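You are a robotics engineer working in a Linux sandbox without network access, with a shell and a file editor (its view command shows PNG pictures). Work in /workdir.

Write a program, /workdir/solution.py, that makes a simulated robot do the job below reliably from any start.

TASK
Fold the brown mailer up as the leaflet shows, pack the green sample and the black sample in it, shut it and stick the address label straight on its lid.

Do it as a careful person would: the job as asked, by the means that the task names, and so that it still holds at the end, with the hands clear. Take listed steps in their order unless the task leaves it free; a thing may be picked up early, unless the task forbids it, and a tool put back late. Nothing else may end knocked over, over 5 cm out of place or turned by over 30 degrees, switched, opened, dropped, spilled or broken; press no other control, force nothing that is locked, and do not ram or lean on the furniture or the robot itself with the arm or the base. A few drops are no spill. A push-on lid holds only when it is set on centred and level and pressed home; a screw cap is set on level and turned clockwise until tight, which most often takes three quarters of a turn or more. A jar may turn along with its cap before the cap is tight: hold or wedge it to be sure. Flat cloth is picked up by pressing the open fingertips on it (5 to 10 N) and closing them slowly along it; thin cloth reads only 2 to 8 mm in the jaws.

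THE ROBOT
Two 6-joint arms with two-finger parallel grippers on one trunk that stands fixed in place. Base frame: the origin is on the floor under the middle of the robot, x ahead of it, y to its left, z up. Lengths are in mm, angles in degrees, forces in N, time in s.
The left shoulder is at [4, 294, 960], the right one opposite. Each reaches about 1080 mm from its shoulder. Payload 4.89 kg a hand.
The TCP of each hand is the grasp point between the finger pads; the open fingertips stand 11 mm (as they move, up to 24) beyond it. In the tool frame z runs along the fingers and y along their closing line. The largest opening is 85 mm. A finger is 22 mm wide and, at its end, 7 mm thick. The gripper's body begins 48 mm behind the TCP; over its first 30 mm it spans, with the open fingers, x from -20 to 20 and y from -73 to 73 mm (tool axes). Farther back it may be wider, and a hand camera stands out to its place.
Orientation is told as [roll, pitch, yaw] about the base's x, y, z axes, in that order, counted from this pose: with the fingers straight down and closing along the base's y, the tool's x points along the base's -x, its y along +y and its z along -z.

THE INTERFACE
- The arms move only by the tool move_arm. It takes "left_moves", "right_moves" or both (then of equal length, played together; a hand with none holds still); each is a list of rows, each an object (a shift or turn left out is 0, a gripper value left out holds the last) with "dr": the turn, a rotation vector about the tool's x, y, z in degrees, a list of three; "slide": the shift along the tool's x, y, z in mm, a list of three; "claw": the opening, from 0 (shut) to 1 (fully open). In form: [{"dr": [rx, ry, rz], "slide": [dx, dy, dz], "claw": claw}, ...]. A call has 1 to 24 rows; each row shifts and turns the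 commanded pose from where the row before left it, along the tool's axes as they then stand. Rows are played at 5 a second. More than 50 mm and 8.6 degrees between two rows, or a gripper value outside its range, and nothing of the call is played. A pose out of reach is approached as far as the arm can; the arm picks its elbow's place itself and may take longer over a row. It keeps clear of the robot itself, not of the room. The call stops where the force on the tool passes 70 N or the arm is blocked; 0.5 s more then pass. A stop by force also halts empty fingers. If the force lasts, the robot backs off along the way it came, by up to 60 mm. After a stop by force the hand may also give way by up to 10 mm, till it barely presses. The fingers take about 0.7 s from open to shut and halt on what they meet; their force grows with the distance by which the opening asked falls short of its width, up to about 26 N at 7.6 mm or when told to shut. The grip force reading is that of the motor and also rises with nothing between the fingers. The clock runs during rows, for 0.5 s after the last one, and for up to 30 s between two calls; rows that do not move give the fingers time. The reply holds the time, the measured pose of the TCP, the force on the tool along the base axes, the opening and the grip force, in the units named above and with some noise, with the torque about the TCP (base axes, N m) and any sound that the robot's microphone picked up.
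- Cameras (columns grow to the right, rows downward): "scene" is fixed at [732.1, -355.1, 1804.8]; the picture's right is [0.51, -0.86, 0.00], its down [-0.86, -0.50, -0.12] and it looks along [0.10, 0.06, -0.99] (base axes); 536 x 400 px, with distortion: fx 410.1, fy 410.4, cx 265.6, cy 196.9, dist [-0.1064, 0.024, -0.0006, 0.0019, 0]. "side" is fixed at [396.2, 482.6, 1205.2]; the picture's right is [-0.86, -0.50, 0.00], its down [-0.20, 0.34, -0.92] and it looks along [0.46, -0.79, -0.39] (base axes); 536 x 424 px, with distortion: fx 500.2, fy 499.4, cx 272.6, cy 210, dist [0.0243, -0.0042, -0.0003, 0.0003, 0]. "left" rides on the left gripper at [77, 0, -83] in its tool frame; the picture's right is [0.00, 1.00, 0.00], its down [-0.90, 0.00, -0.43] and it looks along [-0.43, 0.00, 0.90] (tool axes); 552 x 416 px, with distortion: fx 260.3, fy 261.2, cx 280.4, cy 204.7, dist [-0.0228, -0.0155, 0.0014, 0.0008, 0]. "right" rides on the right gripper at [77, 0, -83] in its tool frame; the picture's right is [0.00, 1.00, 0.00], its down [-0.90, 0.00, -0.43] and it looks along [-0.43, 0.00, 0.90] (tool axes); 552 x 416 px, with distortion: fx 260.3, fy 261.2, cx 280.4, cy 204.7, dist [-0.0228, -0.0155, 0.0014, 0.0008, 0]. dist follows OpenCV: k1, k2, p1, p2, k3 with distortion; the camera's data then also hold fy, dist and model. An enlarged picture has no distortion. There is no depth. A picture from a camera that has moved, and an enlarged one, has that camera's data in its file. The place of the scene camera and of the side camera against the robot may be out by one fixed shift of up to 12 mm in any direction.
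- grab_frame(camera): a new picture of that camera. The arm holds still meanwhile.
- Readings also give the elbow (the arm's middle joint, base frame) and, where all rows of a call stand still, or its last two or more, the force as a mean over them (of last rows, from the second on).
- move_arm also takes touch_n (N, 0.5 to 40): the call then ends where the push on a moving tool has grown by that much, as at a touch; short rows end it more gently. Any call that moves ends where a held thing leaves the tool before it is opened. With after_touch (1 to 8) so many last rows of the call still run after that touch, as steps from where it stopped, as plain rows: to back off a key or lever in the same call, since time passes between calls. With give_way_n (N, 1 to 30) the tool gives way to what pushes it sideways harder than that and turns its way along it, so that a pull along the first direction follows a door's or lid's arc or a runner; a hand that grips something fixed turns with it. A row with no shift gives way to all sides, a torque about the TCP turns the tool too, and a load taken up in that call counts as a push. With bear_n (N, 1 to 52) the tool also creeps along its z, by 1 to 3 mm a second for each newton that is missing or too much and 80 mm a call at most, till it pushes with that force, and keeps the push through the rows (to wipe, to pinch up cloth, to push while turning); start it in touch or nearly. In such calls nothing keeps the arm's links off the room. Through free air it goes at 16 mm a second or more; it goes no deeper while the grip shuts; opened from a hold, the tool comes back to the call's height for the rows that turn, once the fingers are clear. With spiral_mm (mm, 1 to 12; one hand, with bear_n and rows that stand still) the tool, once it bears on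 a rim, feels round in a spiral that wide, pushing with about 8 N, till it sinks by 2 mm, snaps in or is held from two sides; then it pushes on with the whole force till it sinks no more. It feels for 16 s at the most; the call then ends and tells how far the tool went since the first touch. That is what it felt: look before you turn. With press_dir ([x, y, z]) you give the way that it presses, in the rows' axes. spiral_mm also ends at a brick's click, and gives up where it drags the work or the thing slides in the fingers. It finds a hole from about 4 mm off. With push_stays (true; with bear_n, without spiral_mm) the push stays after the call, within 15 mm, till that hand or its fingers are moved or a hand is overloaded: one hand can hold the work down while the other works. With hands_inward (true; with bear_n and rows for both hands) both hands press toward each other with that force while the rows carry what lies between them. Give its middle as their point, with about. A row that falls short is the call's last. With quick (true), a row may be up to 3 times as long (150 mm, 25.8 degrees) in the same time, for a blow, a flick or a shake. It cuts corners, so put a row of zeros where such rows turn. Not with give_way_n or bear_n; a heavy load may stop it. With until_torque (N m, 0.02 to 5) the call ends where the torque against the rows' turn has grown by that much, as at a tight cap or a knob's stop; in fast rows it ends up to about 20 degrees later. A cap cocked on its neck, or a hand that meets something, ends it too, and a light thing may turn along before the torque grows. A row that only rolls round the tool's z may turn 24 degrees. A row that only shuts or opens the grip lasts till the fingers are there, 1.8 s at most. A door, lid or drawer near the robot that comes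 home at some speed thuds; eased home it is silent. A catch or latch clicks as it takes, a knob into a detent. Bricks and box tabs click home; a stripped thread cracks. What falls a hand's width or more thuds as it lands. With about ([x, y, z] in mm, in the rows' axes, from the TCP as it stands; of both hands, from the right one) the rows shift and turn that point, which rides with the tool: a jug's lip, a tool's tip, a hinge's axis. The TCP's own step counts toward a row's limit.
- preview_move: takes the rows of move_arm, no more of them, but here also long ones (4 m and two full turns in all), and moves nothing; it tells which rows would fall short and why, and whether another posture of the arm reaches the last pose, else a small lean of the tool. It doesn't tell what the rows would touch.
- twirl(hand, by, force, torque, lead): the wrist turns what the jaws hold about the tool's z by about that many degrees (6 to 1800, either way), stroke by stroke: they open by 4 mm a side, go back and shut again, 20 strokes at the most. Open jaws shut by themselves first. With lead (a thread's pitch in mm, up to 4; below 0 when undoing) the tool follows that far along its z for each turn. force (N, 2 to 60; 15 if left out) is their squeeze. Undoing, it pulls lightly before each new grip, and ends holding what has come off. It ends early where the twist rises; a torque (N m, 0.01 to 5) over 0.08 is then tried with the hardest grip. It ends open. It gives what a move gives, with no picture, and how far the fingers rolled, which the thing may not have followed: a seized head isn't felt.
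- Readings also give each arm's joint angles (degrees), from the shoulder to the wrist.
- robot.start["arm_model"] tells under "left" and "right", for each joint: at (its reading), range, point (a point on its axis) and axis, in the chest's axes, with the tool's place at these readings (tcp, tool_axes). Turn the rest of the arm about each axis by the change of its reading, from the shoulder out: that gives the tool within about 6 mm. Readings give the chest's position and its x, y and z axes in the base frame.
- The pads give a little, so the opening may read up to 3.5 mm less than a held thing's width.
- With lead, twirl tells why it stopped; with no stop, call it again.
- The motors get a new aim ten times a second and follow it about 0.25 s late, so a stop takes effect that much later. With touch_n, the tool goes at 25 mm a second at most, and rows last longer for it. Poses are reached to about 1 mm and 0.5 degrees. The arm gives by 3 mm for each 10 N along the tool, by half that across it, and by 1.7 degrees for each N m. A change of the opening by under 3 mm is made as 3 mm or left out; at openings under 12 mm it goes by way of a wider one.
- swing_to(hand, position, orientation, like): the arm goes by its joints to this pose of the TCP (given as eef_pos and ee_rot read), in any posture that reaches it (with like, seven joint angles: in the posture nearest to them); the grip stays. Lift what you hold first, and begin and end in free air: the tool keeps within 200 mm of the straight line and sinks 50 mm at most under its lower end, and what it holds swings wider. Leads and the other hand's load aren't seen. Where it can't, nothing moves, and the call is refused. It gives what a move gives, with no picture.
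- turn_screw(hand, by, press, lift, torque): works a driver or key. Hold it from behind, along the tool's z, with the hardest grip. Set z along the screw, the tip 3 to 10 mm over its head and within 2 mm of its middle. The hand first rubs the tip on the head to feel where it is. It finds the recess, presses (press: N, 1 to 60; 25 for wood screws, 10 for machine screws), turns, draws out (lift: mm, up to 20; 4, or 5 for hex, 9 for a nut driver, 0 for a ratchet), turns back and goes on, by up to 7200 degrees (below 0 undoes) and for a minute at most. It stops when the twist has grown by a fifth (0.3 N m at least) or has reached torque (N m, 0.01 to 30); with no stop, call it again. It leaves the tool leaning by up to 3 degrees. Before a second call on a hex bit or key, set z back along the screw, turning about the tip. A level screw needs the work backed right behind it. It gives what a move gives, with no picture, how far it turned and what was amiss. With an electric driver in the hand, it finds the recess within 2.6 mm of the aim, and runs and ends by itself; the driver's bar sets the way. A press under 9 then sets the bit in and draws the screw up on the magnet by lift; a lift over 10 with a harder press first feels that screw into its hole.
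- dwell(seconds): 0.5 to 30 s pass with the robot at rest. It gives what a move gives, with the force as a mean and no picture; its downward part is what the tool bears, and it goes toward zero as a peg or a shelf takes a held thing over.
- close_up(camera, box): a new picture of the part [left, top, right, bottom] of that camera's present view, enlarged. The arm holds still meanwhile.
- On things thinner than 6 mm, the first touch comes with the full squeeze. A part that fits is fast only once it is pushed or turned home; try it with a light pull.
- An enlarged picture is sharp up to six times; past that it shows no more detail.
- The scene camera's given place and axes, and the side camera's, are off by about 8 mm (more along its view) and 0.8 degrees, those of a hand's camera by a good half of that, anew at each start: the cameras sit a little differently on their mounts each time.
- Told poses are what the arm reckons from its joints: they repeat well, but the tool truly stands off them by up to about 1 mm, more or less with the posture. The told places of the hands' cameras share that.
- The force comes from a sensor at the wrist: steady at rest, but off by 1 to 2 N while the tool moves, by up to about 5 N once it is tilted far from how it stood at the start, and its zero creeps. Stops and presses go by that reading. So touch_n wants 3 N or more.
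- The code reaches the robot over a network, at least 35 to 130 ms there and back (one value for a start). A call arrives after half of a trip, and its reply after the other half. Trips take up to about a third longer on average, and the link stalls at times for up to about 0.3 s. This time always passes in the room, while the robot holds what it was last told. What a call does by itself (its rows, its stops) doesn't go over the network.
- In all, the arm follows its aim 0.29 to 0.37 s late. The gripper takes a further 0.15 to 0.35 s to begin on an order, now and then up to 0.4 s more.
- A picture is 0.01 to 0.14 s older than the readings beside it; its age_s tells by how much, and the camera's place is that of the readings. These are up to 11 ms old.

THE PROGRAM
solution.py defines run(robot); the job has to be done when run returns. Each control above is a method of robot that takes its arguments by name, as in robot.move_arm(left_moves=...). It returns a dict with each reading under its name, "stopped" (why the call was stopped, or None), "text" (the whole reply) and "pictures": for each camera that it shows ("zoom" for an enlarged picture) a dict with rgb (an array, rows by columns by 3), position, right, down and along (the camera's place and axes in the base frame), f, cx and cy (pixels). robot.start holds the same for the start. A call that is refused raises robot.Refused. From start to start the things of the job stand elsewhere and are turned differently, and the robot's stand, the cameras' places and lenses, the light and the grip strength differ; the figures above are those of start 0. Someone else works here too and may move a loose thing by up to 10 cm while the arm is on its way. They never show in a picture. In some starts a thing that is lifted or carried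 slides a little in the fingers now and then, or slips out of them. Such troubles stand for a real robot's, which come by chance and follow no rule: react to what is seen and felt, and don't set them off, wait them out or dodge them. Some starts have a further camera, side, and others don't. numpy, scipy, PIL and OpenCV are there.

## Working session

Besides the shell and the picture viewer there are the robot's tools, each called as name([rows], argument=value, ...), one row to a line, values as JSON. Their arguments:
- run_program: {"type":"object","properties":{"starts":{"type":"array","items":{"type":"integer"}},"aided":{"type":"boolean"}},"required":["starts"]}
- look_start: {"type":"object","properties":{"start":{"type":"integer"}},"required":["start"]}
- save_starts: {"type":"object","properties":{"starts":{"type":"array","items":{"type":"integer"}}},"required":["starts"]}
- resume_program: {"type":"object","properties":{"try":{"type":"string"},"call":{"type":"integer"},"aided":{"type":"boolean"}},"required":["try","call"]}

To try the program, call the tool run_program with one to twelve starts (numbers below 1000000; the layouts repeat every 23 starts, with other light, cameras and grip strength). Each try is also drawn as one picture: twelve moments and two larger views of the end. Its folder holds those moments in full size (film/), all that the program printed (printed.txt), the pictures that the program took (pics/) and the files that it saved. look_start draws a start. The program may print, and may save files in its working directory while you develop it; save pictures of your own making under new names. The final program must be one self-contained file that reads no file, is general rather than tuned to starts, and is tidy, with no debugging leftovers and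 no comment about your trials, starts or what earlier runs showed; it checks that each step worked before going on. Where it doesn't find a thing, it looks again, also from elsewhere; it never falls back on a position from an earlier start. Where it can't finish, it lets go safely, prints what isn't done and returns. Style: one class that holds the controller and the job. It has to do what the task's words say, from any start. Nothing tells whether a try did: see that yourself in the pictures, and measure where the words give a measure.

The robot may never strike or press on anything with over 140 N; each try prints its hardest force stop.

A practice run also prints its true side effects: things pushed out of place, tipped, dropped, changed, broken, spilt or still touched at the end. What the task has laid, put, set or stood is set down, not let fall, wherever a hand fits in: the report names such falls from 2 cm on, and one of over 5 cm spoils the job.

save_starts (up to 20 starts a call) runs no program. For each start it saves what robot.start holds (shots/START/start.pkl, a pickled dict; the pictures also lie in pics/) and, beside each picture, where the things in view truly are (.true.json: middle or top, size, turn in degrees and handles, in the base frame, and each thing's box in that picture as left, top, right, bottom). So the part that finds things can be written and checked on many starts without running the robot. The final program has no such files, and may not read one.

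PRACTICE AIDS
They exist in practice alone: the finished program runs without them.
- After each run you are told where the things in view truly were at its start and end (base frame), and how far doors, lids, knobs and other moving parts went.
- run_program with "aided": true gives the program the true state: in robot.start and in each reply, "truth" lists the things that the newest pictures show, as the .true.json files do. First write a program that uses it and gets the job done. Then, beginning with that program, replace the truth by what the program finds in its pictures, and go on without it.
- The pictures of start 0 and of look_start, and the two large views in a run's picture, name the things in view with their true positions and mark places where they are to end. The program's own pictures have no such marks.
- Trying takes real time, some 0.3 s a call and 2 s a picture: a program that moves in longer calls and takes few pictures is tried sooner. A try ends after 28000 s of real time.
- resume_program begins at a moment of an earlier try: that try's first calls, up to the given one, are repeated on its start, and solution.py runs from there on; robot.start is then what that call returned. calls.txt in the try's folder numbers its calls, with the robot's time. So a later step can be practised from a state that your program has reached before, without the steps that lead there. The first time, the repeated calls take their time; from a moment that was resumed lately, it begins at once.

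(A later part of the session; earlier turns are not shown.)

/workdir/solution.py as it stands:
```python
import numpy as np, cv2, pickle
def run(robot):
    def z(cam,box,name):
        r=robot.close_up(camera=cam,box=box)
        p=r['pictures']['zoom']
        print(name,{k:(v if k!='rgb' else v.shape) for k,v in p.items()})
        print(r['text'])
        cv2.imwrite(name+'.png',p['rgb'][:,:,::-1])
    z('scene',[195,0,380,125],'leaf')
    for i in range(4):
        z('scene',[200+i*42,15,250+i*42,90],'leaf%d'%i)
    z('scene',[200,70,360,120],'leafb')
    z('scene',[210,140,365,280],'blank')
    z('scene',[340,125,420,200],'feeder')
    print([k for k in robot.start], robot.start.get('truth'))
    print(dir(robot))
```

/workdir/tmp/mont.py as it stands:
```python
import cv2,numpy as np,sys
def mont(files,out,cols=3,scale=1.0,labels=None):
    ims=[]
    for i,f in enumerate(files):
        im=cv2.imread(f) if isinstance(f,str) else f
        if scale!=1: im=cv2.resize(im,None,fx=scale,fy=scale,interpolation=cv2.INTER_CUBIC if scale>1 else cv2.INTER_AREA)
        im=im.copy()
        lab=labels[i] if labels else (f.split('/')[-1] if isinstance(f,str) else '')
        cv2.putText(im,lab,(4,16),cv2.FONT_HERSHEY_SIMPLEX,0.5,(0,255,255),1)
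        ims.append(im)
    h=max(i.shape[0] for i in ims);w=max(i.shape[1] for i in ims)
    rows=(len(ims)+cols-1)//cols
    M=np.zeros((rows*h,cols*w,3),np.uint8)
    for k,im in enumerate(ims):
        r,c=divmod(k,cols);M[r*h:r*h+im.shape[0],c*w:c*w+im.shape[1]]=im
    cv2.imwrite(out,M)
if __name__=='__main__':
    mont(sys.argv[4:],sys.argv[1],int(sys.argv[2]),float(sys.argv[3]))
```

View /workdir/tmp/a.png

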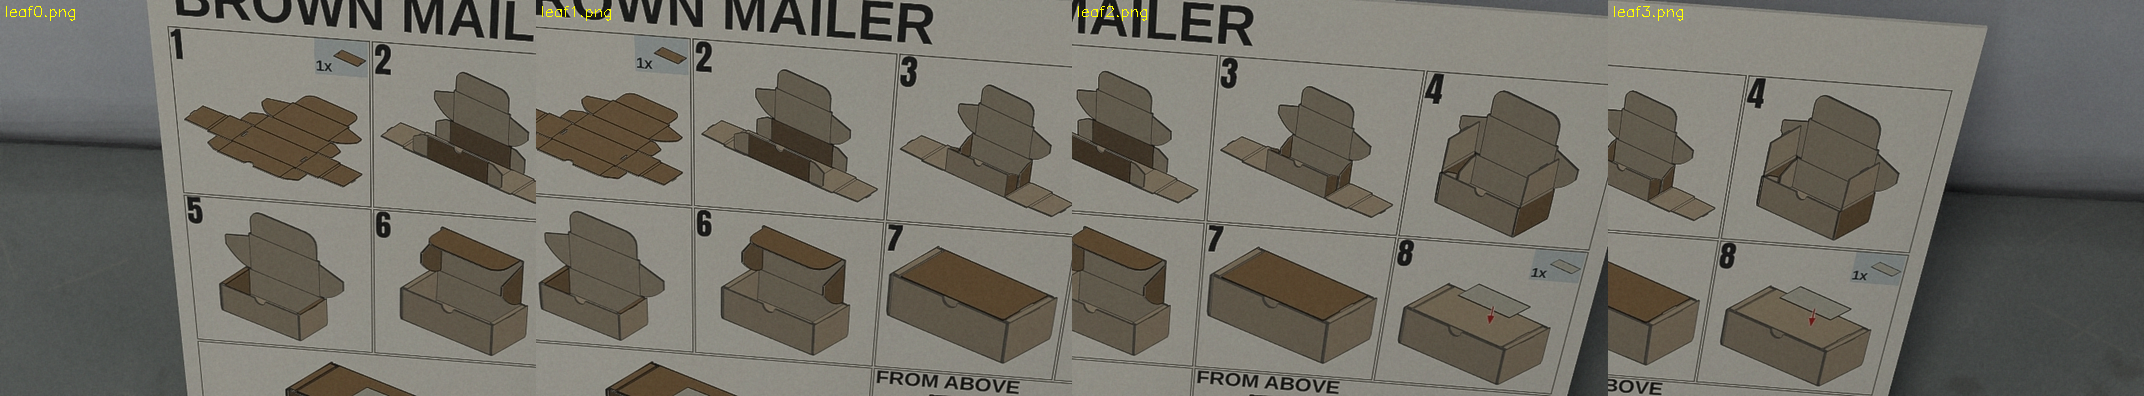

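View /workdir/tmp/b.png

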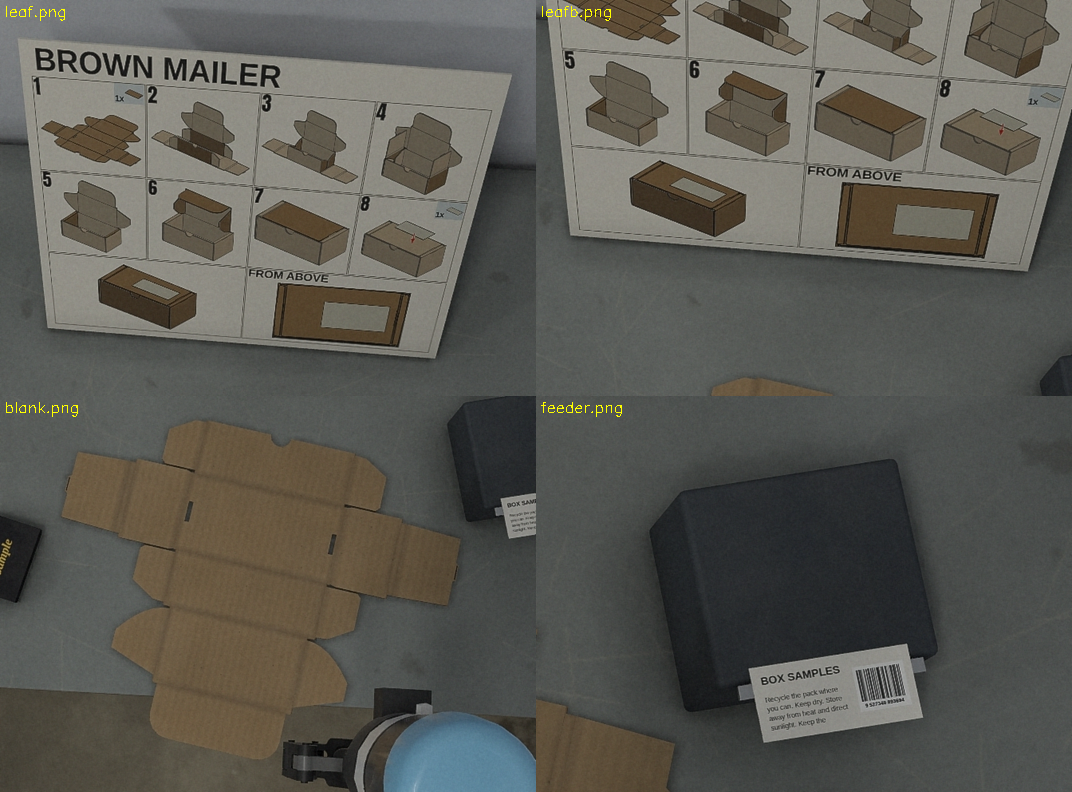

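```bash
cd /workdir; python3 - <<'E'
import json,pickle,numpy as np
from collections import defaultdict
D=defaultdict(list)
for s in range(23):
    T={}
    for c in ['scene','side','left','right']:
        for t in json.load(open(f'/workdir/shots/{s}/pics/000_{c}.true.json'))['things']: T[t['name']]=t
    m=T['brown mailer'];c=np.array(m['centre']);a=np.radians(m['yaw'])
    R=np.array([[np.cos(a),np.sin(a),0],[-np.sin(a),np.cos(a),0],[0,0,1]])
    for n,t in T.items():
        if 'pivot' in t:
            D[n].append(np.r_[R@(t['pivot']-c),R@(t['centre']-c),R@(t['handles'][0]-c) if 'handles' in t else [0,0,0],R@t['axis']])
    if 'label feeder' in T:
        f=T['label feeder'];a=np.radians(f['yaw']);R=np.array([[np.cos(a),np.sin(a),0],[-np.sin(a),np.cos(a),0],[0,0,1]])
        print('label in feeder',R@(np.array(T['address label']['centre'])-f['centre']),f)
    if s==0: print(list(T))
np.set_printoptions(precision=1,suppress=True,linewidth=200)
for n,v in sorted(D.items()):
    v=np.array(v);m=v.mean(0);print(f'{n[13:]:18s}',len(v),'piv',m[:2],'cen',m[3:5],'hand',m[6:8],'ax',m[9:11])
E
```

```text
['brown mailer', 'green sample', 'brown mailer inside', 'black sample', 'address label', 'brown mailer right front ear', 'brown mailer front wall', 'brown mailer right outer wall', 'brown mailer right wall top', 'brown mailer right inner wall', 'brown mailer left front ear', 'brown mailer left inner wall', 'brown mailer right back ear', 'brown mailer left wall top', 'brown mailer back wall', 'brown mailer left outer wall']
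label in feeder [ -0.47242987 -63.3227985   39.        ] {'name': 'label feeder', 'centre': [873.0, -601.0, 767.0], 'size': [120.0, 118.0, 75.0], 'yaw': -74.0, 'tilt': 0, 'foot_top_z': [730.0, 805.0], 'box': [222, 293, 313, 383]}
label in feeder [ -0.62118838 -63.5972808   39.        ] {'name': 'label feeder', 'centre': [803.0, -635.0, 767.0], 'size': [120.0, 118.0, 75.0], 'yaw': -73.0, 'tilt': 0, 'foot_top_z': [730.0, 805.0], 'box': [141, 241, 222, 326]}
label in feeder [ -0.47094585 -62.93471387  39.        ] {'name': 'label feeder', 'centre': [908.0, -658.0, 767.0], 'size': [120.0, 118.0, 75.0], 'yaw': -72.0, 'tilt': 0, 'foot_top_z': [730.0, 805.0], 'box': [166, 259, 242, 344]}
label in feeder [ -0.91074752 -63.52299221  39.        ] {'name': 'label feeder', 'centre': [784.0, -646.0, 767.0], 'size': [120.0, 118.0, 75.0], 'yaw': -61.0, 'tilt': 0, 'foot_top_z': [730.0, 805.0], 'box': [125, 232, 240, 335]}
label in feeder [  0.1506235  -63.69440566  39.        ] {'name': 'label feeder', 'centre': [847.0, -647.0, 767.0], 'size': [120.0, 118.0, 75.0], 'yaw': -68.0, 'tilt': 0, 'foot_top_z': [730.0, 805.0], 'box': [165, 259, 254, 352]}
label in feeder [ -0.4940492  -62.96630778  39.        ] {'name': 'label feeder', 'centre': [725.0, -709.0, 767.0], 'size': [120.0, 118.0, 75.0], 'yaw': -110.0, 'tilt': 0, 'foot_top_z': [730.0, 805.0], 'box': [124, 206, 222, 302]}
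back wall          12 piv [-0.  41.7] cen [-0.2 71.4] hand [0. 0.] ax [ 1. -0.]
front wall         17 piv [ -0.2 -41.4] cen [ -0.1 -70.5] hand [0. 0.] ax [-1.  0.]
left back ear      9 piv [-80.   71.7] cen [-97.6  69.3] hand [-109.4   65.8] ax [0. 1.]
left front ear     19 piv [-80.  -71.7] cen [-97.9 -69.1] hand [-109.5  -65.7] ax [0. 1.]
left inner wall    15 piv [-149.2   -0. ] cen [-177.8    0.1] hand [-199.3   -0. ] ax [0. 1.]
left lid wing      7 piv [-72.1 139.1] cen [-93.2 139.6] hand [-113.9  146.7] ax [0. 1.]
left outer wall    17 piv [-83.3   0. ] cen [-112.9   -0. ] hand [0. 0.] ax [0. 1.]
left wall top      14 piv [-142.4   -0.1] cen [-145.9   -0.1] hand [0. 0.] ax [0. 1.]
lid                7 piv [ -0.1 100.6] cen [ -0.1 140.6] hand [0. 0.] ax [ 1. -0.]
right back ear     16 piv [79.8 71.6] cen [97.7 69.1] hand [109.4  65.7] ax [-0. -1.]
right front ear    19 piv [ 79.8 -71.8] cen [ 97.5 -69.3] hand [109.1 -65.7] ax [-0. -1.]
right inner wall   18 piv [149.1  -0.2] cen [177.8  -0.2] hand [199.3  -0. ] ax [-0. -1.]
right lid wing     9 piv [ 72. 139.] cen [ 92.9 139.4] hand [113.9 146.4] ax [-0. -1.]
right outer wall   19 piv [83.4 -0. ] cen [113.   0.] hand [0. 0.] ax [-0. -1.]
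right wall top     19 piv [142.4  -0.1] cen [145.9  -0. ] hand [0. 0.] ax [-0. -1.]
tuck flap          6 piv [ -0.  180.1] cen [ -0.5 206.1] hand [ -0.1 224.4] ax [ 1. -0.]
```

```bash
cd /workdir; mkdir -p dev; cat > dev/base.py <<'E'
import numpy as np, cv2, pickle, time
from scipy.spatial.transform import Rotation as Rot
np.set_printoptions(precision=1,suppress=True,linewidth=200)
DOWN=np.diag([-1.,1.,-1.])
def rot(axis,deg):
    a=np.array({'x':[1,0,0],'y':[0,1,0],'z':[0,0,1]}[axis] if isinstance(axis,str) else axis,float)
    return Rot.from_rotvec(a/np.linalg.norm(a)*np.radians(deg)).as_matrix()
def tip_len(opening):
    s=(opening/2-5.7)/57.5
    return 11+57.5*(np.sqrt(1-s*s)-0.768)
class Dev:
    def __init__(s,robot):
        s.r=robot;s.last=robot.start;s.truth={};s.cmd={};s.claw={};s.n=0;s.log=[]
        s.take(robot.start)
        for h in('left','right'): s.cmd[h]=s.pose(h);s.claw[h]=min(1,max(0,s.last[h+'_opening']/85))
    def take(s,rep):
        if 'left_eef_pos' in rep: s.last=rep
        if rep.get('truth'):
            t=rep['truth']; t=t['things'] if isinstance(t,dict) else t
            s.seen={x['name'].replace('brown mailer ','') :x for x in t}
            s.truth.update(s.seen)
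        return rep
    def pose(s,h):
        return np.array(s.last[h+'_eef_pos'],float),Rot.from_euler('xyz',s.last[h+'_ee_rot'],degrees=True).as_matrix()@DOWN
    def force(s,h): return np.array(s.last[h+'_ft_force'])
    def path(s,step=40,turn=8,hold=0,opts={},**ways):
        n=len(next(iter(ways.values())))
        rows={h:[] for h in ways};cur={h:s.cmd[h] for h in ways};poses={h:[] for h in ways}
        for i in range(n):
            k=1
            for h,w in ways.items():
                p,R=cur[h];q,Q=w[i][:2]
                k=max(k,int(np.ceil(np.linalg.norm(q-p)/step-1e-6)),int(np.ceil(np.degrees(Rot.from_matrix(R.T@Q).magnitude())/turn-1e-6)))
            for h,w in ways.items():
                p,R=cur[h];q,Q=w[i][:2];q=np.array(q,float);rv=Rot.from_matrix(R.T@Q).as_rotvec()/k;d=(q-p)/k
                c0=s.claw[h];c1=w[i][2]/85 if len(w[i])>2 and w[i][2] is not None else c0
                for j in range(k):
                    row={'dr':np.degrees(rv).tolist(),'slide':(R.T@d).tolist()}
                    if c1!=c0: row['claw']=float(np.clip(c0+(c1-c0)*(j+1)/k,0,1))
                    rows[h].append(row);R=R@Rot.from_rotvec(rv).as_matrix();p=p+d;poses[h].append((p,R))
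                s.claw[h]=c1;cur[h]=(p,R)
        for h in ways:
            rows[h]+=[{'dr':[0,0,0],'slide':[0,0,0]}]*hold;poses[h]+=[cur[h]]*hold
        N=len(next(iter(rows.values())))
        for a in range(0,N,24):
            rep=s.take(s.r.move_arm(**{h+'_moves':rows[h][a:a+24] for h in ways},**opts));s.n+=1
            for h in ways: s.cmd[h]=poses[h][min(a+23,N-1)]
            if rep['stopped'] or opts:
                for h in ways: s.cmd[h]=s.pose(h)
            if rep['stopped']:
                print('  stopped:',rep['stopped']);return rep
        return rep
    def go(s,h,p,R=None,o=None,step=40,turn=8,hold=0,**opts):
        return s.path(step=step,turn=turn,hold=hold,opts=opts,**{h:[(np.array(p,float),s.cmd[h][1] if R is None else R,o)]})
    def by(s,h,d,**k): return s.go(h,s.cmd[h][0]+np.array(d,float),**k)
    def grip(s,h,o):
        s.claw[h]=o/85
        return s.take(s.r.move_arm(**{h+'_moves':[{'claw':o/85}]}))
    def st(s,h,tag=''):
        p,R=s.pose(h);print(tag,'t',s.last['t'],h,p,'err',p-s.cmd[h][0],'F',s.force(h),'M',np.array(s.last[h+'_moment'])*1000,'o',s.last[h+'_opening'])
    def pic(s,cam,name=None):
        p=s.take(s.r.grab_frame(camera=cam))['pictures'][cam]
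        if name: s.save(p,name)
        return p
    def save(s,p,name):
        cv2.imwrite(name+'.png',p['rgb'][:,:,::-1]);pickle.dump(p,open(name+'.pkl','wb'))
    def proj(s,p,X):
        d=np.atleast_2d(X)-p['position'];c=np.stack([d@p['right'],d@p['down'],d@p['along']],1)
        K=np.array([[p['f'],0,p['cx']],[0,p.get('fy',p['f']),p['cy']],[0,0,1]])
        return cv2.projectPoints(c,np.zeros(3),np.zeros(3),K,np.array(p.get('dist',np.zeros(5)),float))[0][:,0]
    def zoom(s,cam,X,size,name=None):
        p=s.r.start['pictures'].get(cam) if cam in('scene','side') else None
        if p is None:
            if not hasattr(s,'fixed'): s.fixed={}
            if cam in s.fixed: p=s.fixed[cam]
            else:
                p=s.pic(cam)
                if cam in('scene','side'): s.fixed[cam]=p
        c=s.proj(p,np.array(X,float))[0];r=size/2*p['f']/((np.array(X)-p['position'])@p['along'])
        H,W=p['rgb'].shape[:2]
        box=[int(max(0,c[0]-r)),int(max(0,c[1]-r*.75)),int(min(W-1,c[0]+r)),int(min(H-1,c[1]+r*.75))]
        z=s.take(s.r.close_up(camera=cam,box=box))['pictures']['zoom']
        if name: s.save(z,name)
        return z
    def frame(s):
        m=s.truth['brown mailer'];s.o=np.array([m['centre'][0],m['centre'][1],730.]);s.M=rot('z',m['yaw'])
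    def W(s,u,v,z): return s.o+s.M@np.array([u,v,z],float)
    def angles(s,tag=''):
        m=s.truth['brown mailer']
        print(tag,'mailer',m['centre'],m['yaw'],m.get('tilt'),{k:v['now'] for k,v in s.seen.items() if 'now' in v})
E
cat > dev/e1.py <<'E'
def run(robot):
    s=Dev(robot);s.frame()
    t0=time.time()
    R=rot('y',25.5)@DOWN
    rep=s.go('right',s.W(0,50,180)+[-20,0,0],R,o=85)
    print(rep['text'],list(rep['pictures']),time.time()-t0)
    s.st('right')
    s.pic('right','top')
    for i,(u,v) in enumerate([(-120,-30),(120,-30),(-70,150),(70,150)]): s.zoom('right',s.W(u,v,0),240,'z%d'%i)
    s.angles()
    s.go('right',s.W(0,0,60),DOWN,o=0)
    rep=s.go('right',s.W(0,0,10),step=4,touch_n=4);print(rep['text']);s.st('right','card')
    s.by('right',[0,0,0],hold=3);s.st('right','rest')
    for i in range(3):
        s.by('right',[0,0,-1],hold=3);s.st('right','press')
    s.pic('right','closed')
    s.by('right',[0,0,20]);s.st('right','up')
    s.go('right',s.W(150,90,45));
    rep=s.go('right',s.W(150,90,10),step=4,touch_n=4);s.st('right','table')
    for i in range(3):
        s.by('right',[0,0,-1],hold=3);s.st('right','press')
    s.by('right',[0,0,20]);s.st('right','up')
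    s.grip('right',85)
    s.go('right',s.W(0,0,45),o=85)
    s.go('right',s.W(0,0,0),step=4,touch_n=4);s.st('right','card open')
    for i in range(3):
        s.by('right',[0,0,-1],hold=3);s.st('right','press')
    s.zoom('side',s.W(0,0,60),300,'grip')
    s.angles()
    s.path(step=10,right=[(s.cmd['right'][0]+[0,0,0],rot('z',10)@DOWN),(s.cmd['right'][0]+[-60,0,0],rot('z',10)@DOWN)]);s.st('right','dragged')
    s.pic('scene');s.angles()
    print(time.time()-t0)
E
cat dev/base.py dev/e1.py > solution.py
```

```text
(no output)
```

run_program(starts=[5], aided=true)

```text
start 5: the program ran to its end; ended at 39 s after 33 calls; force stops 0; side effects: ml mailer is still touched; picture: runs/004_start5/film.png
truly, at the start (base frame, mm): brown mailer middle [706.0, -347.0, 731.0], turned -92.0 degrees; green sample middle [873.0, -79.0, 738.0], turned 87.0 degrees; brown mailer inside top [710.0, -347.0, 733.0], turned -92.0 degrees; black sample middle [730.0, -11.0, 738.0], turned -19.0 degrees; address label middle [797.0, -633.0, 806.0], turned -121.0 degrees; brown mailer right front ear middle [633.0, -441.0, 731.0], turned to -0.0 degrees (shut 90.0, open 0.0); brown mailer left inner wall middle [713.0, -169.0, 731.0], turned to -0.0 degrees (shut 90.0, open 0.0); brown mailer right inner wall middle [699.0, -524.0, 731.0], turned to -0.0 degrees (shut 90.0, open 0.0); brown mailer right wall top middle [701.0, -492.0, 731.0], turned to -0.0 degrees (shut 90.0, open 0.0); brown mailer right outer wall middle [702.0, -460.0, 731.0], turned to -0.0 degrees (shut 90.0, open 0.0); brown mailer left wall top middle [712.0, -201.0, 731.0], turned to -0.0 degrees (shut 90.0, open 0.0); brown mailer front wall middle [636.0, -344.0, 731.0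], turned to 0.0 degrees (shut 90.0, open 0.0); brown mailer left front ear middle [641.0, -246.0, 731.0], turned to -0.0 degrees (shut 90.0, open 0.0); brown mailer left outer wall middle [711.0, -234.0, 731.0], turned to -0.0 degrees (shut 90.0, open 0.0); brown mailer right back ear middle [772.0, -447.0, 731.0], turned to 0.0 degrees (shut 90.0, open 0.0); brown mailer back wall middle [778.0, -349.0, 731.0], turned to -0.0 degrees (shut 90.0, open 0.0)
truly, at the end (base frame, mm): brown mailer middle [667.0, -349.0, 731.0], turned -92.0 degrees; green sample middle [873.0, -79.0, 738.0], turned 87.0 degrees; brown mailer inside top [671.0, -349.0, 733.0], turned -92.0 degrees; black sample middle [730.0, -11.0, 738.0], turned -19.0 degrees; address label middle [797.0, -633.0, 806.0], turned -121.0 degrees; brown mailer front wall middle [597.0, -347.0, 732.0], turned to 0.2 degrees (shut 90.0, open 0.0); brown mailer back wall middle [738.0, -351.0, 732.0], turned to 0.0 degrees (shut 90.0, open 0.0); brown mailer left front ear middle [601.0, -249.0, 732.0], turned to 0.0 degrees (shut 90.0, open 0.0); brown mailer right front ear middle [595.0, -444.0, 732.0], turned to 0.0 degrees (shut 90.0, open 0.0); brown mailer left outer wall middle [671.0, -236.0, 732.0], turned to 0.0 degrees (shut 90.0, open 0.0); brown mailer right outer wall middle [664.0, -462.0, 732.0], turned to 0.1 degrees (shut 90.0, open 0.0); brown mailer left back ear middle [739.0, -254.0, 732.0], turned to 0.0 degrees (shut 90.0, open 0.0); brown mailer right back ear middle [733.0, -449.0, 732.0], turned to 0.2 degrees (shut 90.0, open 0.0); brown mailer left wall top middle [672.0, -203.0, 732.0], turned to -0.0 degrees (shut 90.0, open 0.0); brown mailer right wall top middle [663.0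, -495.0, 732.0], turned to -0.0 degrees (shut 90.0, open 0.0); brown mailer lid middle [808.0, -353.0, 732.0], turned to 0.0 degrees (shut 90.0, open 0.0)
truly, parts that move: brown mailer right front ear turns from 90 (shut) to 0 (open) degrees: -0 at the start, -0 to -0 on the way, 0 at the end; brown mailer left inner wall turns from 90 (shut) to 0 (open) degrees: -0 at the start, -0 to -0 on the way, -0 at the end; brown mailer right inner wall turns from 90 (shut) to 0 (open) degrees: -0 at the start, -0 to -0 on the way, -0 at the end; brown mailer right wall top turns from 90 (shut) to 0 (open) degrees: -0 at the start, -0 to -0 on the way, -0 at the end; brown mailer right outer wall turns from 90 (shut) to 0 (open) degrees: -0 at the start, -0 to 0.1 on the way, 0.1 at the end; brown mailer left wall top turns from 90 (shut) to 0 (open) degrees: -0 at the start, -0 to -0 on the way, -0 at the end; brown mailer front wall turns from 90 (shut) to 0 (open) degrees: 0 at the start, 0 to 0.2 on the way, 0.2 at the end; brown mailer left front ear turns from 90 (shut) to 0 (open) degrees: -0 at the start, -0 to -0 on the way, 0 at the end
. 0.] F [-0.1  0.1  1.8] M [-10.   0.  10.] o 0.0
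rest t 9.9 right [ 706.3 -346.5  756.7] err [0. 0. 0.] F [0.  0.1 0.7] M [-10. -10.  10.] o 0.0
press t 11.5 right [ 706.3 -346.5  756.7] err [0. 0. 1.] F [-0.2 -0.2  3. ] M [20. 30. 20.] o 0.0
press t 13.1 right [ 706.3 -346.5  756.6] err [0.  0.  1.9] F [-0.9  0.   5.2] M [ 0. 40. 10.] o 0.0
press t 14.6 right [ 706.3 -346.5  756.6] err [0.  0.  2.9] F [-1.6 -0.1  7.3] M [10. 60.  0.] o 0.0
up t 15.7 right [ 705.9 -346.4  773.6] err [-0.4  0.1 -0.1] F [ 0.2 -0.2 -0.3] M [ 40.  40. -40.] o 0.0
  stopped: stopped in row 8 (right hand): the force on the tool changed by as much as was asked; the commanded pose now lies on the row's line, as far along as the tool got
table t 19.7 right [ 790.3 -500.7  753.8] err [0. 0. 0.] F [0.1 0.2 1.4] M [-30. -10. -10.] o 0.0
press t 21.3 right [ 790.3 -500.7  753.8] err [0. 0. 1.] F [-0.5  0.2  3. ] M [  0. -30. -20.] o 0.0
press t 22.8 right [ 790.3 -500.7  753.8] err [0. 0. 2.] F [-1.3  0.1  5. ] M [ 30. -30. -10.] o 0.0
press t 24.4 right [ 790.3 -500.7  753.7] err [0.  0.  2.9] F [-1.5  0.6  6.8] M [-30.  30. -20.] o 0.0
up t 25.4 right [ 789.9 -500.6  770.5] err [-0.4  0.1 -0.3] F [-0.2  0.2 -0.1] M [-10. -40. -20.] o 0.0
  stopped: stopped in row 11 (right hand): the force on the tool changed by as much as was asked; the commanded pose now lies on the row's line, as far along as the tool got
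card open t 31.9 right [ 706.  -346.6  743.6] err [0. 0. 0.] F [0.4 0.5 0.9] M [-70.   0.   0.] o 85.2
press t 33.5 right [ 706.  -346.6  743.6] err [0. 0. 1.] F [-0.4  0.2  3.1] M [-40. -30. -20.] o 85.2
press t 35.0 right [ 706.  -346.6  743.5] err [0.  0.  1.9] F [-0.8  0.2  5.5] M [-40.  40. -20.] o 85.2
press t 36.6 right [ 706.  -346.6  743.4] err [0.  0.  2.8] F [-1.5  0.2  7.5] M [-60.  50. -30.] o 85.5
 mailer [706.0, -347.0, 731.0] -92.0 0 {'front wall': 0.0, 'back wall': 0.0, 'left outer wall': 0.0, 'right outer wall': 0.0, 'left front ear': 0.0, 'left back ear': 0.0, 'right front ear': 0.0, 'right back ear': 0.0, 'lid': -0.0, 'left wall top': -0.0, 'right wall top': -0.0}
dragged t 39.1 right [ 647.6 -346.8  743.6] err [ 1.6 -0.2  3. ] F [2.6 0.5 5.7] M [ 30.  50. -30.] o 85.5
 mailer [667.0, -349.0, 731.0] -92.0 0 {'front wall': 0.2, 'back wall': 0.0, 'left front ear': 0.0, 'right front ear': 0.0, 'left outer wall': 0.0, 'right outer wall': 0.1, 'left back ear': 0.0, 'right back ear': 0.2, 'left wall top': -0.0, 'right wall top': -0.0, 'lid': 0.0}
50.95168876647949
```

```bash
cd /workdir/runs/004_start5; head -c 3000 printed.txt; ls pics | grep png | tr '\n' ' '; python3 ../../tmp/mont.py ../../tmp/a.png 3 1 top.png z0.png z1.png z2.png closed.png grip.png
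```

```text
t: 2.2
left_eef_pos: [619.1, 15.0, 975.4]
left_ee_rot: [0.0, 0.0, 0.0]
left_ft_force: [-0.1, 0.0, -0.1]
left_moment: [0.0, -0.03, 0.0]
left_opening: 85.2
left_grasp_force: 0.0
left_joint angles: [24.7, 28.5, 0.0, 78.8, 107.3, 90.0, 24.7]
left_elbow: [240.9, 329.2, 1334.0]
right_eef_pos: [735.8, -348.2, 909.2]
right_ee_rot: [0.1, 25.5, 0.0]
right_ft_force: [-0.8, -0.6, -0.4]
right_moment: [0.01, -0.08, -0.04]
right_opening: 85.2
right_grasp_force: 0.0
right_joint angles: [-4.6, 44.9, 0.0, 58.4, 77.9, 91.9, -4.2]
right_elbow: [360.0, -437.0, 1261.0]
right joints allow a turn about the tool's z of: [180.0, -170.0]
chest position: [0.2, 0.1, 960.0]
chest axes: [[1.0, 0.0002, -0.0002], [-0.0002, 1.0, -0.0001], [0.0002, 0.0001, 1.0]] [] 2.0349137783050537
 t 2.2 right [ 735.8 -348.2  909.2] err [-0.2  0.5 -0.8] F [-0.8 -0.6 -0.4] M [ 10. -80. -40.] o 85.2
 mailer [706.0, -347.0, 731.0] -92.0 0 {'back wall': -0.0, 'front wall': 0.0, 'left back ear': 0.0, 'right back ear': 0.0, 'lid': -0.0, 'left outer wall': -0.0, 'right outer wall': -0.0, 'left front ear': -0.0, 'right front ear': -0.0, 'left lid wing': 0.0, 'right lid wing': 0.0}
  stopped: stopped in row 11 (right hand): the force on the tool changed by as much as was asked; the commanded pose now lies on the row's line, as far along as the tool got
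t: 8.3
left_eef_pos: [619.0, 15.0, 975.4]
left_ee_rot: [0.0, 0.0, 0.0]
left_ft_force: [0.0, -0.2, 0.3]
left_moment: [0.03, -0.01, 0.0]
left_opening: 85.2
left_grasp_force: 0.2
left_joint angles: [24.7, 28.5, 0.0, 78.7, 107.3, 90.0, 24.7]
left_elbow: [240.9, 329.2, 1334.0]
right_eef_pos: [706.3, -346.5, 756.7]
right_ee_rot: [0.0, 0.1, 0.0]
right_ft_force: [-0.1, 0.1, 1.8]
right_moment: [-0.01, 0.0, 0.01]
right_opening: 0.0
right_grasp_force: 10.1
right_joint angles: [-5.4, 39.7, 0.0, 97.7, 137.2, 90.0, -5.4]
right_elbow: [330.7, -439.0, 1286.8]
right joints allow a turn about the tool's z of: [180.0, -170.0]
chest position: [-0.0, 0.0, 960.0]
chest axes: [[1.0, 0.0, 0.0], [0.0, 1.0, 0.0], [0.0, 0.0, 1.0]]
stopped in row 11 (right hand): the force on the tool changed by as much as was asked; the commanded pose now lies on the row's line, as far along as the tool got
card t 8.3 right [ 706.3 -346.5  756.7] err [0. 0. 0.] F [-0.1  0.1  1.8] M [-10.   0.  10.] o 0.0
rest t 9.9 right [ 706.3 -346.5  756.7] err [0. 0. 0.] F [0.  0.1 0.7] M [-10. -10.  10.] o 0.0
press t 11.5 right [ 706.3 -346.5  756.7] err [0. 0. 1.] F [-0.2 -0.2  3. ] M [20. 30. 20.] o 0.0
press t 13.1 right [ 706.3 -346.5  756.6] err [0.  0.  1.9] F [-0.9  0.   5.2] M [ 0. 40. 10.] o 0.0
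press t 14.6 right [ 706.3 -346.5  756.6] err [0.  0.  2.9] F [-1.6 -0.1  7.3] M [10. 60.  0.] o 0.0
up t 15.7 right [ 705.9 -346.4  773.6] err [-0.4  0.1 -0.1] F [ 0.2 -0.2 -0.3] M [ 40.  40. -40.] o 0.0
  stopped: stopped in row 8 (right hand): the force on the tool changed by as much as was asked; the commanded pose now lies on the row's line, as far along as the tool got
table t 19.7 right [ 790.3 -500.7 000_left.png 000_right.png 000_scene.png 000_side.png 002_right.png 003_right.png 004_zoom.png 005_right.png 006_zoom.png 007_right.png 008_zoom.png 009_right.png 010_zoom.png 019_right.png 037_zoom.png 039_scene.png 
```

View /workdir/tmp/a.png

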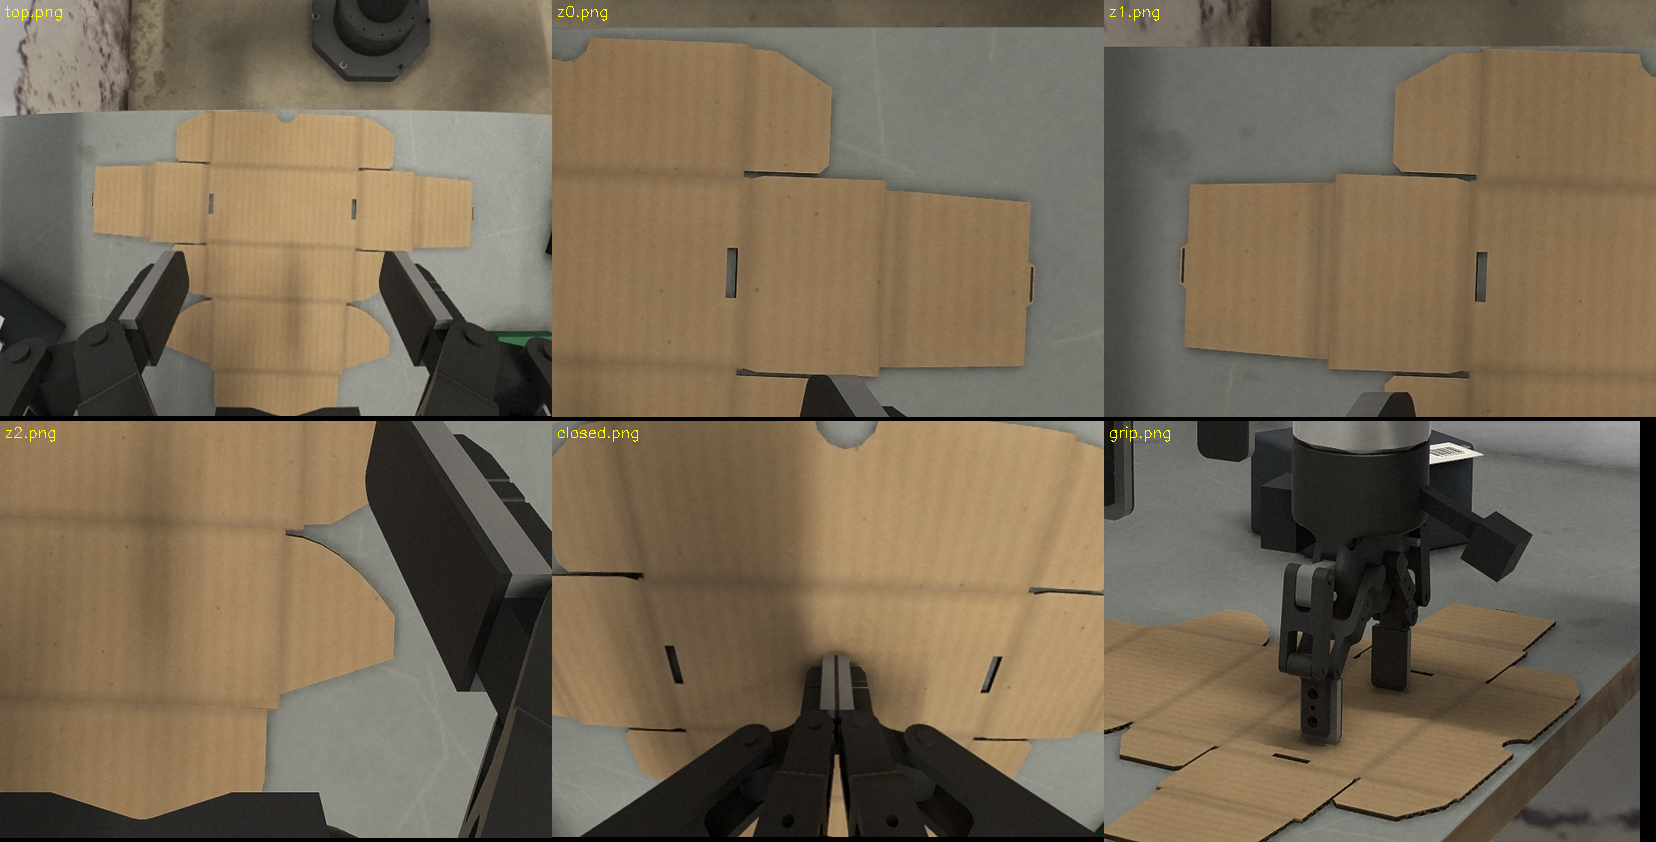

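```bash
cd /workdir; cat >> dev/base.py <<'E'
def unit(v): v=np.array(v,float);return v/np.linalg.norm(v)
def tool(z,x):
    z=unit(z);x=np.array(x,float);x=unit(x-z*(x@z));return np.stack([x,np.cross(z,x),z],1)
E
cat > dev/e2.py <<'E'
def run(robot):
    s=Dev(robot);s.frame();M=s.M
    # left holds on the back wall, leaning toward its shoulder
    RL=M@rot('y',-35)@tool([0,0,-1],[0,1,0])
    RL=M@tool([np.sin(np.radians(35)),0,-np.cos(np.radians(35))],[-1,0,0])
    def tipL(u,v,z): return s.W(u,v,z)-RL[:,2]*24
    s.go('left',tipL(-45,60,80),RL,o=0);s.st('left')
    s.go('left',tipL(-45,60,20))
    s.go('left',tipL(-45,60,0),step=4,touch_n=4);s.st('left')
    s.by('left',[0,0,-7],hold=2);s.st('left')
    RR=M@tool([0,0,-1],[0,-1,0])
    def T(u,v,z): return s.W(u,v,z+24)
    U=35
    s.go('right',T(U,-120,60),RR,o=0);s.st('right')
    s.go('right',T(U,-118,0.6),hold=1);s.st('right')
    s.go('right',T(U,-100,0.6),step=2,touch_n=4);s.st('right','edge')
    v0=(M.T@(s.pose('right')[0]-s.o))[1];print('v0',v0)
    s.go('right',T(U,v0+1,0.6),hold=2);s.st('right','push')
    L=59
    def at(a): return -41.5-L*np.cos(np.radians(a))+(v0+100.5), 0.6+L*np.sin(np.radians(a))
    s.path(step=3,right=[(T(U,at(a)[0]+1.2,at(a)[1]),RR) for a in (3,6,9,12,15,20,25,30)]);s.st('right','lift')
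    s.angles('nopic')
    s.zoom('side',s.W(0,0,40),350,'lift');s.angles('held')
    s.by('right',M@[0,-15,0],hold=2);s.pic('right');s.angles('free')
    s.zoom('side',s.W(0,0,40),350,'free')
    s.go('right',T(U,-118,1));
    for a in (60,90,120,145):
        r=np.radians(min(a,90))
        if a<=90:
            way=[(T(U,-41.5-11-(30/np.tan(r) if a<90 else 0)-1.5,30 if a==90 else 5),RR)] if a==90 else [(T(U,-41.5-11-59*np.cos(r)-1.3,18),RR)]
        else:
            way=[(T(U,-54,45),RR)]+[(T(U,-41.5-11-47*np.cos(np.radians(b))-1.5*np.sin(np.radians(b)),1.5+47*np.sin(np.radians(b))-1.5*np.cos(np.radians(b))),RR) for b in range(100,a+1,5)]
        s.path(step=10,right=way,hold=3);s.st('right',str(a));s.zoom('side',s.W(0,0,40),350,'h%d'%a);s.angles('held')
        if a>90: s.path(step=10,right=way[::-1][1:])
        s.go('right',T(U,-118,10),step=10,hold=2);s.zoom('side',s.W(0,0,40),350,'f%d'%a);s.angles('free')
    robot.dwell(seconds=20);s.pic('right');s.angles('later')
E
cat dev/base.py dev/e2.py > solution.py
```

```text
(no output)
```

run_program(starts=[11], aided=true)

```text
start 11: the program ran to its end; ended at 70 s after 34 calls; force stops 0; side effects: ml mailer back is still touched; picture: runs/005_start11/film.png
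truly, at the start (base frame, mm): brown mailer middle [754.0, -308.0, 731.0], turned -82.0 degrees; green sample middle [649.0, -127.0, 738.0], turned 98.0 degrees; brown mailer inside top [757.0, -308.0, 733.0], turned -82.0 degrees; black sample middle [887.0, -84.0, 738.0], turned -21.0 degrees; address label middle [742.0, -653.0, 806.0], turned -73.0 degrees; brown mailer left inner wall middle [728.0, -133.0, 731.0], turned to -0.0 degrees (shut 90.0, open 0.0); brown mailer right front ear middle [699.0, -415.0, 731.0], turned to -0.0 degrees (shut 90.0, open 0.0); brown mailer left wall top middle [732.0, -164.0, 731.0], turned to -0.0 degrees (shut 90.0, open 0.0); brown mailer left front ear middle [671.0, -222.0, 731.0], turned to -0.0 degrees (shut 90.0, open 0.0); brown mailer front wall middle [684.0, -319.0, 731.0], turned to 0.0 degrees (shut 90.0, open 0.0); brown mailer left outer wall middle [737.0, -197.0, 731.0], turned to -0.0 degrees (shut 90.0, open 0.0); brown mailer right outer wall middle [770.0, -420.0, 731.0], turned to -0.0 degrees (shut 90.0, open 0.0); brown mailer right wall top middle [775.0, -453.0, 731.0], turned to -0.0 degrees (shut 90.0, open 0.0); brown mailer right inner wall middle [779.0, -484.0, 731.0], turned to -0.0 degrees (shut 90.0, open 0.0); brown mailer left back ear middle [808.0, -202.0, 731.0], turned to 0.0 degrees (shut 90.0, open 0.0); label feeder middle [803.0, -635.0, 767.0], turned -73.0 degrees
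truly, at the end (base frame, mm): brown mailer middle [754.0, -309.0, 731.0], turned -82.0 degrees; green sample middle [649.0, -127.0, 738.0], turned 98.0 degrees; brown mailer inside top [758.0, -308.0, 733.0], turned -82.0 degrees; black sample middle [887.0, -84.0, 738.0], turned -21.0 degrees; address label middle [742.0, -653.0, 806.0], turned -73.0 degrees; brown mailer left back ear middle [808.0, -202.0, 732.0], turned to 0.0 degrees (shut 90.0, open 0.0); brown mailer back wall middle [824.0, -298.0, 731.0], turned to 0.0 degrees (shut 90.0, open 0.0); brown mailer front wall middle [684.0, -319.0, 732.0], turned to -0.0 degrees (shut 90.0, open 0.0); brown mailer left outer wall middle [738.0, -197.0, 732.0], turned to 0.0 degrees (shut 90.0, open 0.0); brown mailer right front ear middle [699.0, -415.0, 732.0], turned to -0.0 degrees (shut 90.0, open 0.0); brown mailer left lid wing middle [878.0, -197.0, 732.0], turned to 0.0 degrees (shut 90.0, open 0.0); brown mailer lid middle [893.0, -288.0, 731.0], turned to 0.0 degrees (shut 90.0, open 0.0); brown mailer left wall top middle [733.0, -164.0, 732.0], turned to -0.0 degrees (shut 90.0, open 0.0); brown mailer left inner wall middle [728.0, -133.0, 732.0], turned to -0.0 degrees (shut 90.0, open 0.0); brown mailer left front ear middle [671.0, -222.0, 731.0], turned to 0.0 degrees (shut 90.0, open 0.0); brown mailer right outer wall middle [770.0, -421.0, 732.0], turned to -0.0 degrees (shut 90.0, open 0.0)
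truly, parts that move: brown mailer left inner wall turns from 90 (shut) to 0 (open) degrees: -0 at the start, -0 to -0 on the way, -0 at the end; brown mailer right front ear turns from 90 (shut) to 0 (open) degrees: -0 at the start, -0 to -0 on the way, -0 at the end; brown mailer left wall top turns from 90 (shut) to 0 (open) degrees: -0 at the start, -0 to -0 on the way, -0 at the end; brown mailer left front ear turns from 90 (shut) to 0 (open) degrees: -0 at the start, -0 to -0 on the way, 0 at the end; brown mailer front wall turns from 90 (shut) to 0 (open) degrees: 0 at the start, 0 to 0 on the way, -0 at the end; brown mailer left outer wall turns from 90 (shut) to 0 (open) degrees: -0 at the start, -0 to -0 on the way, 0 at the end; brown mailer right outer wall turns from 90 (shut) to 0 (open) degrees: -0 at the start, -0 to -0 on the way, -0 at the end; brown mailer right wall top turns from 90 (shut) to 0 (open) degrees: -0 at the start, -0 to -0 on the way, -0 at the end
-0.0, 'left outer wall': 0.0, 'right front ear': -0.0, 'left lid wing': 0.0, 'lid': 0.0, 'left wall top': -0.0, 'left inner wall': -0.0, 'left front ear': -0.0, 'right outer wall': -0.0}
90 t 26.8 right [ 704.6 -350.9  783.9] err [-0.8 -0.7 -0.1] F [-2.   0.7  0.8] M [-110. -270.    0.] o 0.0
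held mailer [754.0, -309.0, 732.0] -82.0 0 {'left back ear': 0.0, 'front wall': -0.0, 'back wall': 0.0, 'right front ear': -0.0, 'left outer wall': 0.0, 'left lid wing': 0.0, 'lid': 0.0, 'right outer wall': -0.0, 'left wall top': -0.0, 'right wall top': -0.0, 'left inner wall': -0.0}
free mailer [754.0, -309.0, 732.0] -82.0 0 {'left back ear': 0.0, 'back wall': 0.0, 'front wall': -0.0, 'left outer wall': 0.0, 'right front ear': -0.0, 'left lid wing': 0.0, 'lid': 0.0, 'left wall top': -0.0, 'left inner wall': -0.0, 'left front ear': -0.0, 'right outer wall': -0.0}
120 t 33.5 right [ 728.8 -347.   796.5] err [-0.1 -0.1 -0.5] F [-0.1  0.7  1.2] M [-110.  -10.    0.] o 0.0
held mailer [754.0, -309.0, 732.0] -82.0 0 {'left back ear': 0.0, 'back wall': 0.0, 'front wall': -0.0, 'left outer wall': 0.0, 'left lid wing': 0.0, 'right front ear': -0.0, 'lid': 0.0, 'right outer wall': -0.0, 'left wall top': -0.0, 'right wall top': -0.0, 'right back ear': 0.0}
free mailer [754.0, -309.0, 732.0] -82.0 0 {'left back ear': 0.0, 'back wall': 0.0, 'front wall': -0.0, 'left outer wall': 0.0, 'right front ear': -0.0, 'left lid wing': 0.0, 'lid': 0.0, 'left wall top': -0.0, 'left inner wall': -0.0, 'left front ear': -0.0, 'right outer wall': -0.0}
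145 t 43.1 right [ 743.5 -345.1  783.9] err [-0.7 -0.4  0.2] F [-0.9  0.6  1.1] M [ -80. -130.   10.] o 0.0
held mailer [754.0, -309.0, 731.0] -82.0 0 {'left back ear': 0.0, 'back wall': 0.0, 'front wall': -0.0, 'left outer wall': 0.0, 'left lid wing': 0.0, 'right outer wall': -0.0, 'right front ear': -0.0, 'lid': 0.0, 'left wall top': -0.0, 'right back ear': 0.0, 'right wall top': -0.0}
free mailer [754.0, -309.0, 731.0] -82.0 0 {'left back ear': 0.0, 'back wall': 0.0, 'front wall': -0.0, 'left outer wall': 0.0, 'right front ear': -0.0, 'left lid wing': 0.0, 'lid': 0.0, 'left wall top': -0.0, 'left inner wall': -0.0, 'left front ear': 0.0, 'right outer wall': -0.0}
later mailer [754.0, -309.0, 731.0] -82.0 0 {'left back ear': 0.0, 'back wall': 0.0, 'front wall': -0.0, 'left outer wall': 0.0, 'right front ear': -0.0, 'left lid wing': 0.0, 'lid': 0.0, 'left wall top': -0.0, 'left inner wall': -0.0, 'left front ear': 0.0, 'right outer wall': -0.0}
```

```bash
cd /workdir/runs/005_start11; grep -v "mailer \[" printed.txt | cut -c1-150 | head -14;  python3 ../../tmp/mont.py ../../tmp/a.png 3 1 lift.png free.png h60.png
```

```text
 t 3.1 left [ 805.2 -241.1  829.8] err [-0.   0.4  0.1] F [ 1.5  0.5 -0.4] M [ -50.  180. -140.] o 0.0
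  stopped: stopped in row 5 (left hand): the force on the tool changed by as much as was asked; the commanded pose now lies on the row's line, as far 
 t 5.9 left [ 805.1 -241.4  758.9] err [0. 0. 0.] F [1.3 0.3 1.1] M [ 20. 110. -70.] o 0.0
 t 7.2 left [ 805.1 -241.3  758.5] err [0.  0.1 6.6] F [-1.5  2.1 11. ] M [   0.  210. -110.] o 0.0
 t 9.3 right [ 640.3 -359.   814.3] err [0.3 0.4 0.3] F [-0.6  0.5  0.9] M [ -60. -100.   20.] o 0.0
 t 10.6 right [ 641.3 -358.8  755. ] err [-0.7  0.3  0.4] F [-0.6  0.3  0.3] M [-50. -80.  10.] o 0.0
  stopped: stopped in row 3 (right hand): the force on the tool changed by as much as was asked; the commanded pose now lies on the row's line, as far
edge t 11.8 right [ 644.3 -358.4  754.9] err [0. 0. 0.] F [-0.7 -0.8  0.5] M [ 110. -100.   10.] o 0.0
v0 -115.64673142933762
push t 13.2 right [ 645.  -358.9  754.8] err [-0.3 -0.3  0.2] F [-1.6  0.7  2.8] M [  40. -130.    0.] o 0.0
lift t 17.1 right [ 652.8 -357.4  783.7] err [-0.6  0.1 -0.4] F [-1.1  0.2  0.2] M [ -30. -160.  -10.] o 0.0
60 t 21.9 right [ 676.  -354.4  772.1] err [-0.4 -0.1  0.1] F [-0.8 -0.5  0.2] M [  50. -110.    0.] o 0.0
90 t 26.8 right [ 704.6 -350.9  783.9] err [-0.8 -0.7 -0.1] F [-2.   0.7  0.8] M [-110. -270.    0.] o 0.0
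120 t 33.5 right [ 728.8 -347.   796.5] err [-0.1 -0.1 -0.5] F [-0.1  0.7  1.2] M [-110.  -10.    0.] o 0.0
```

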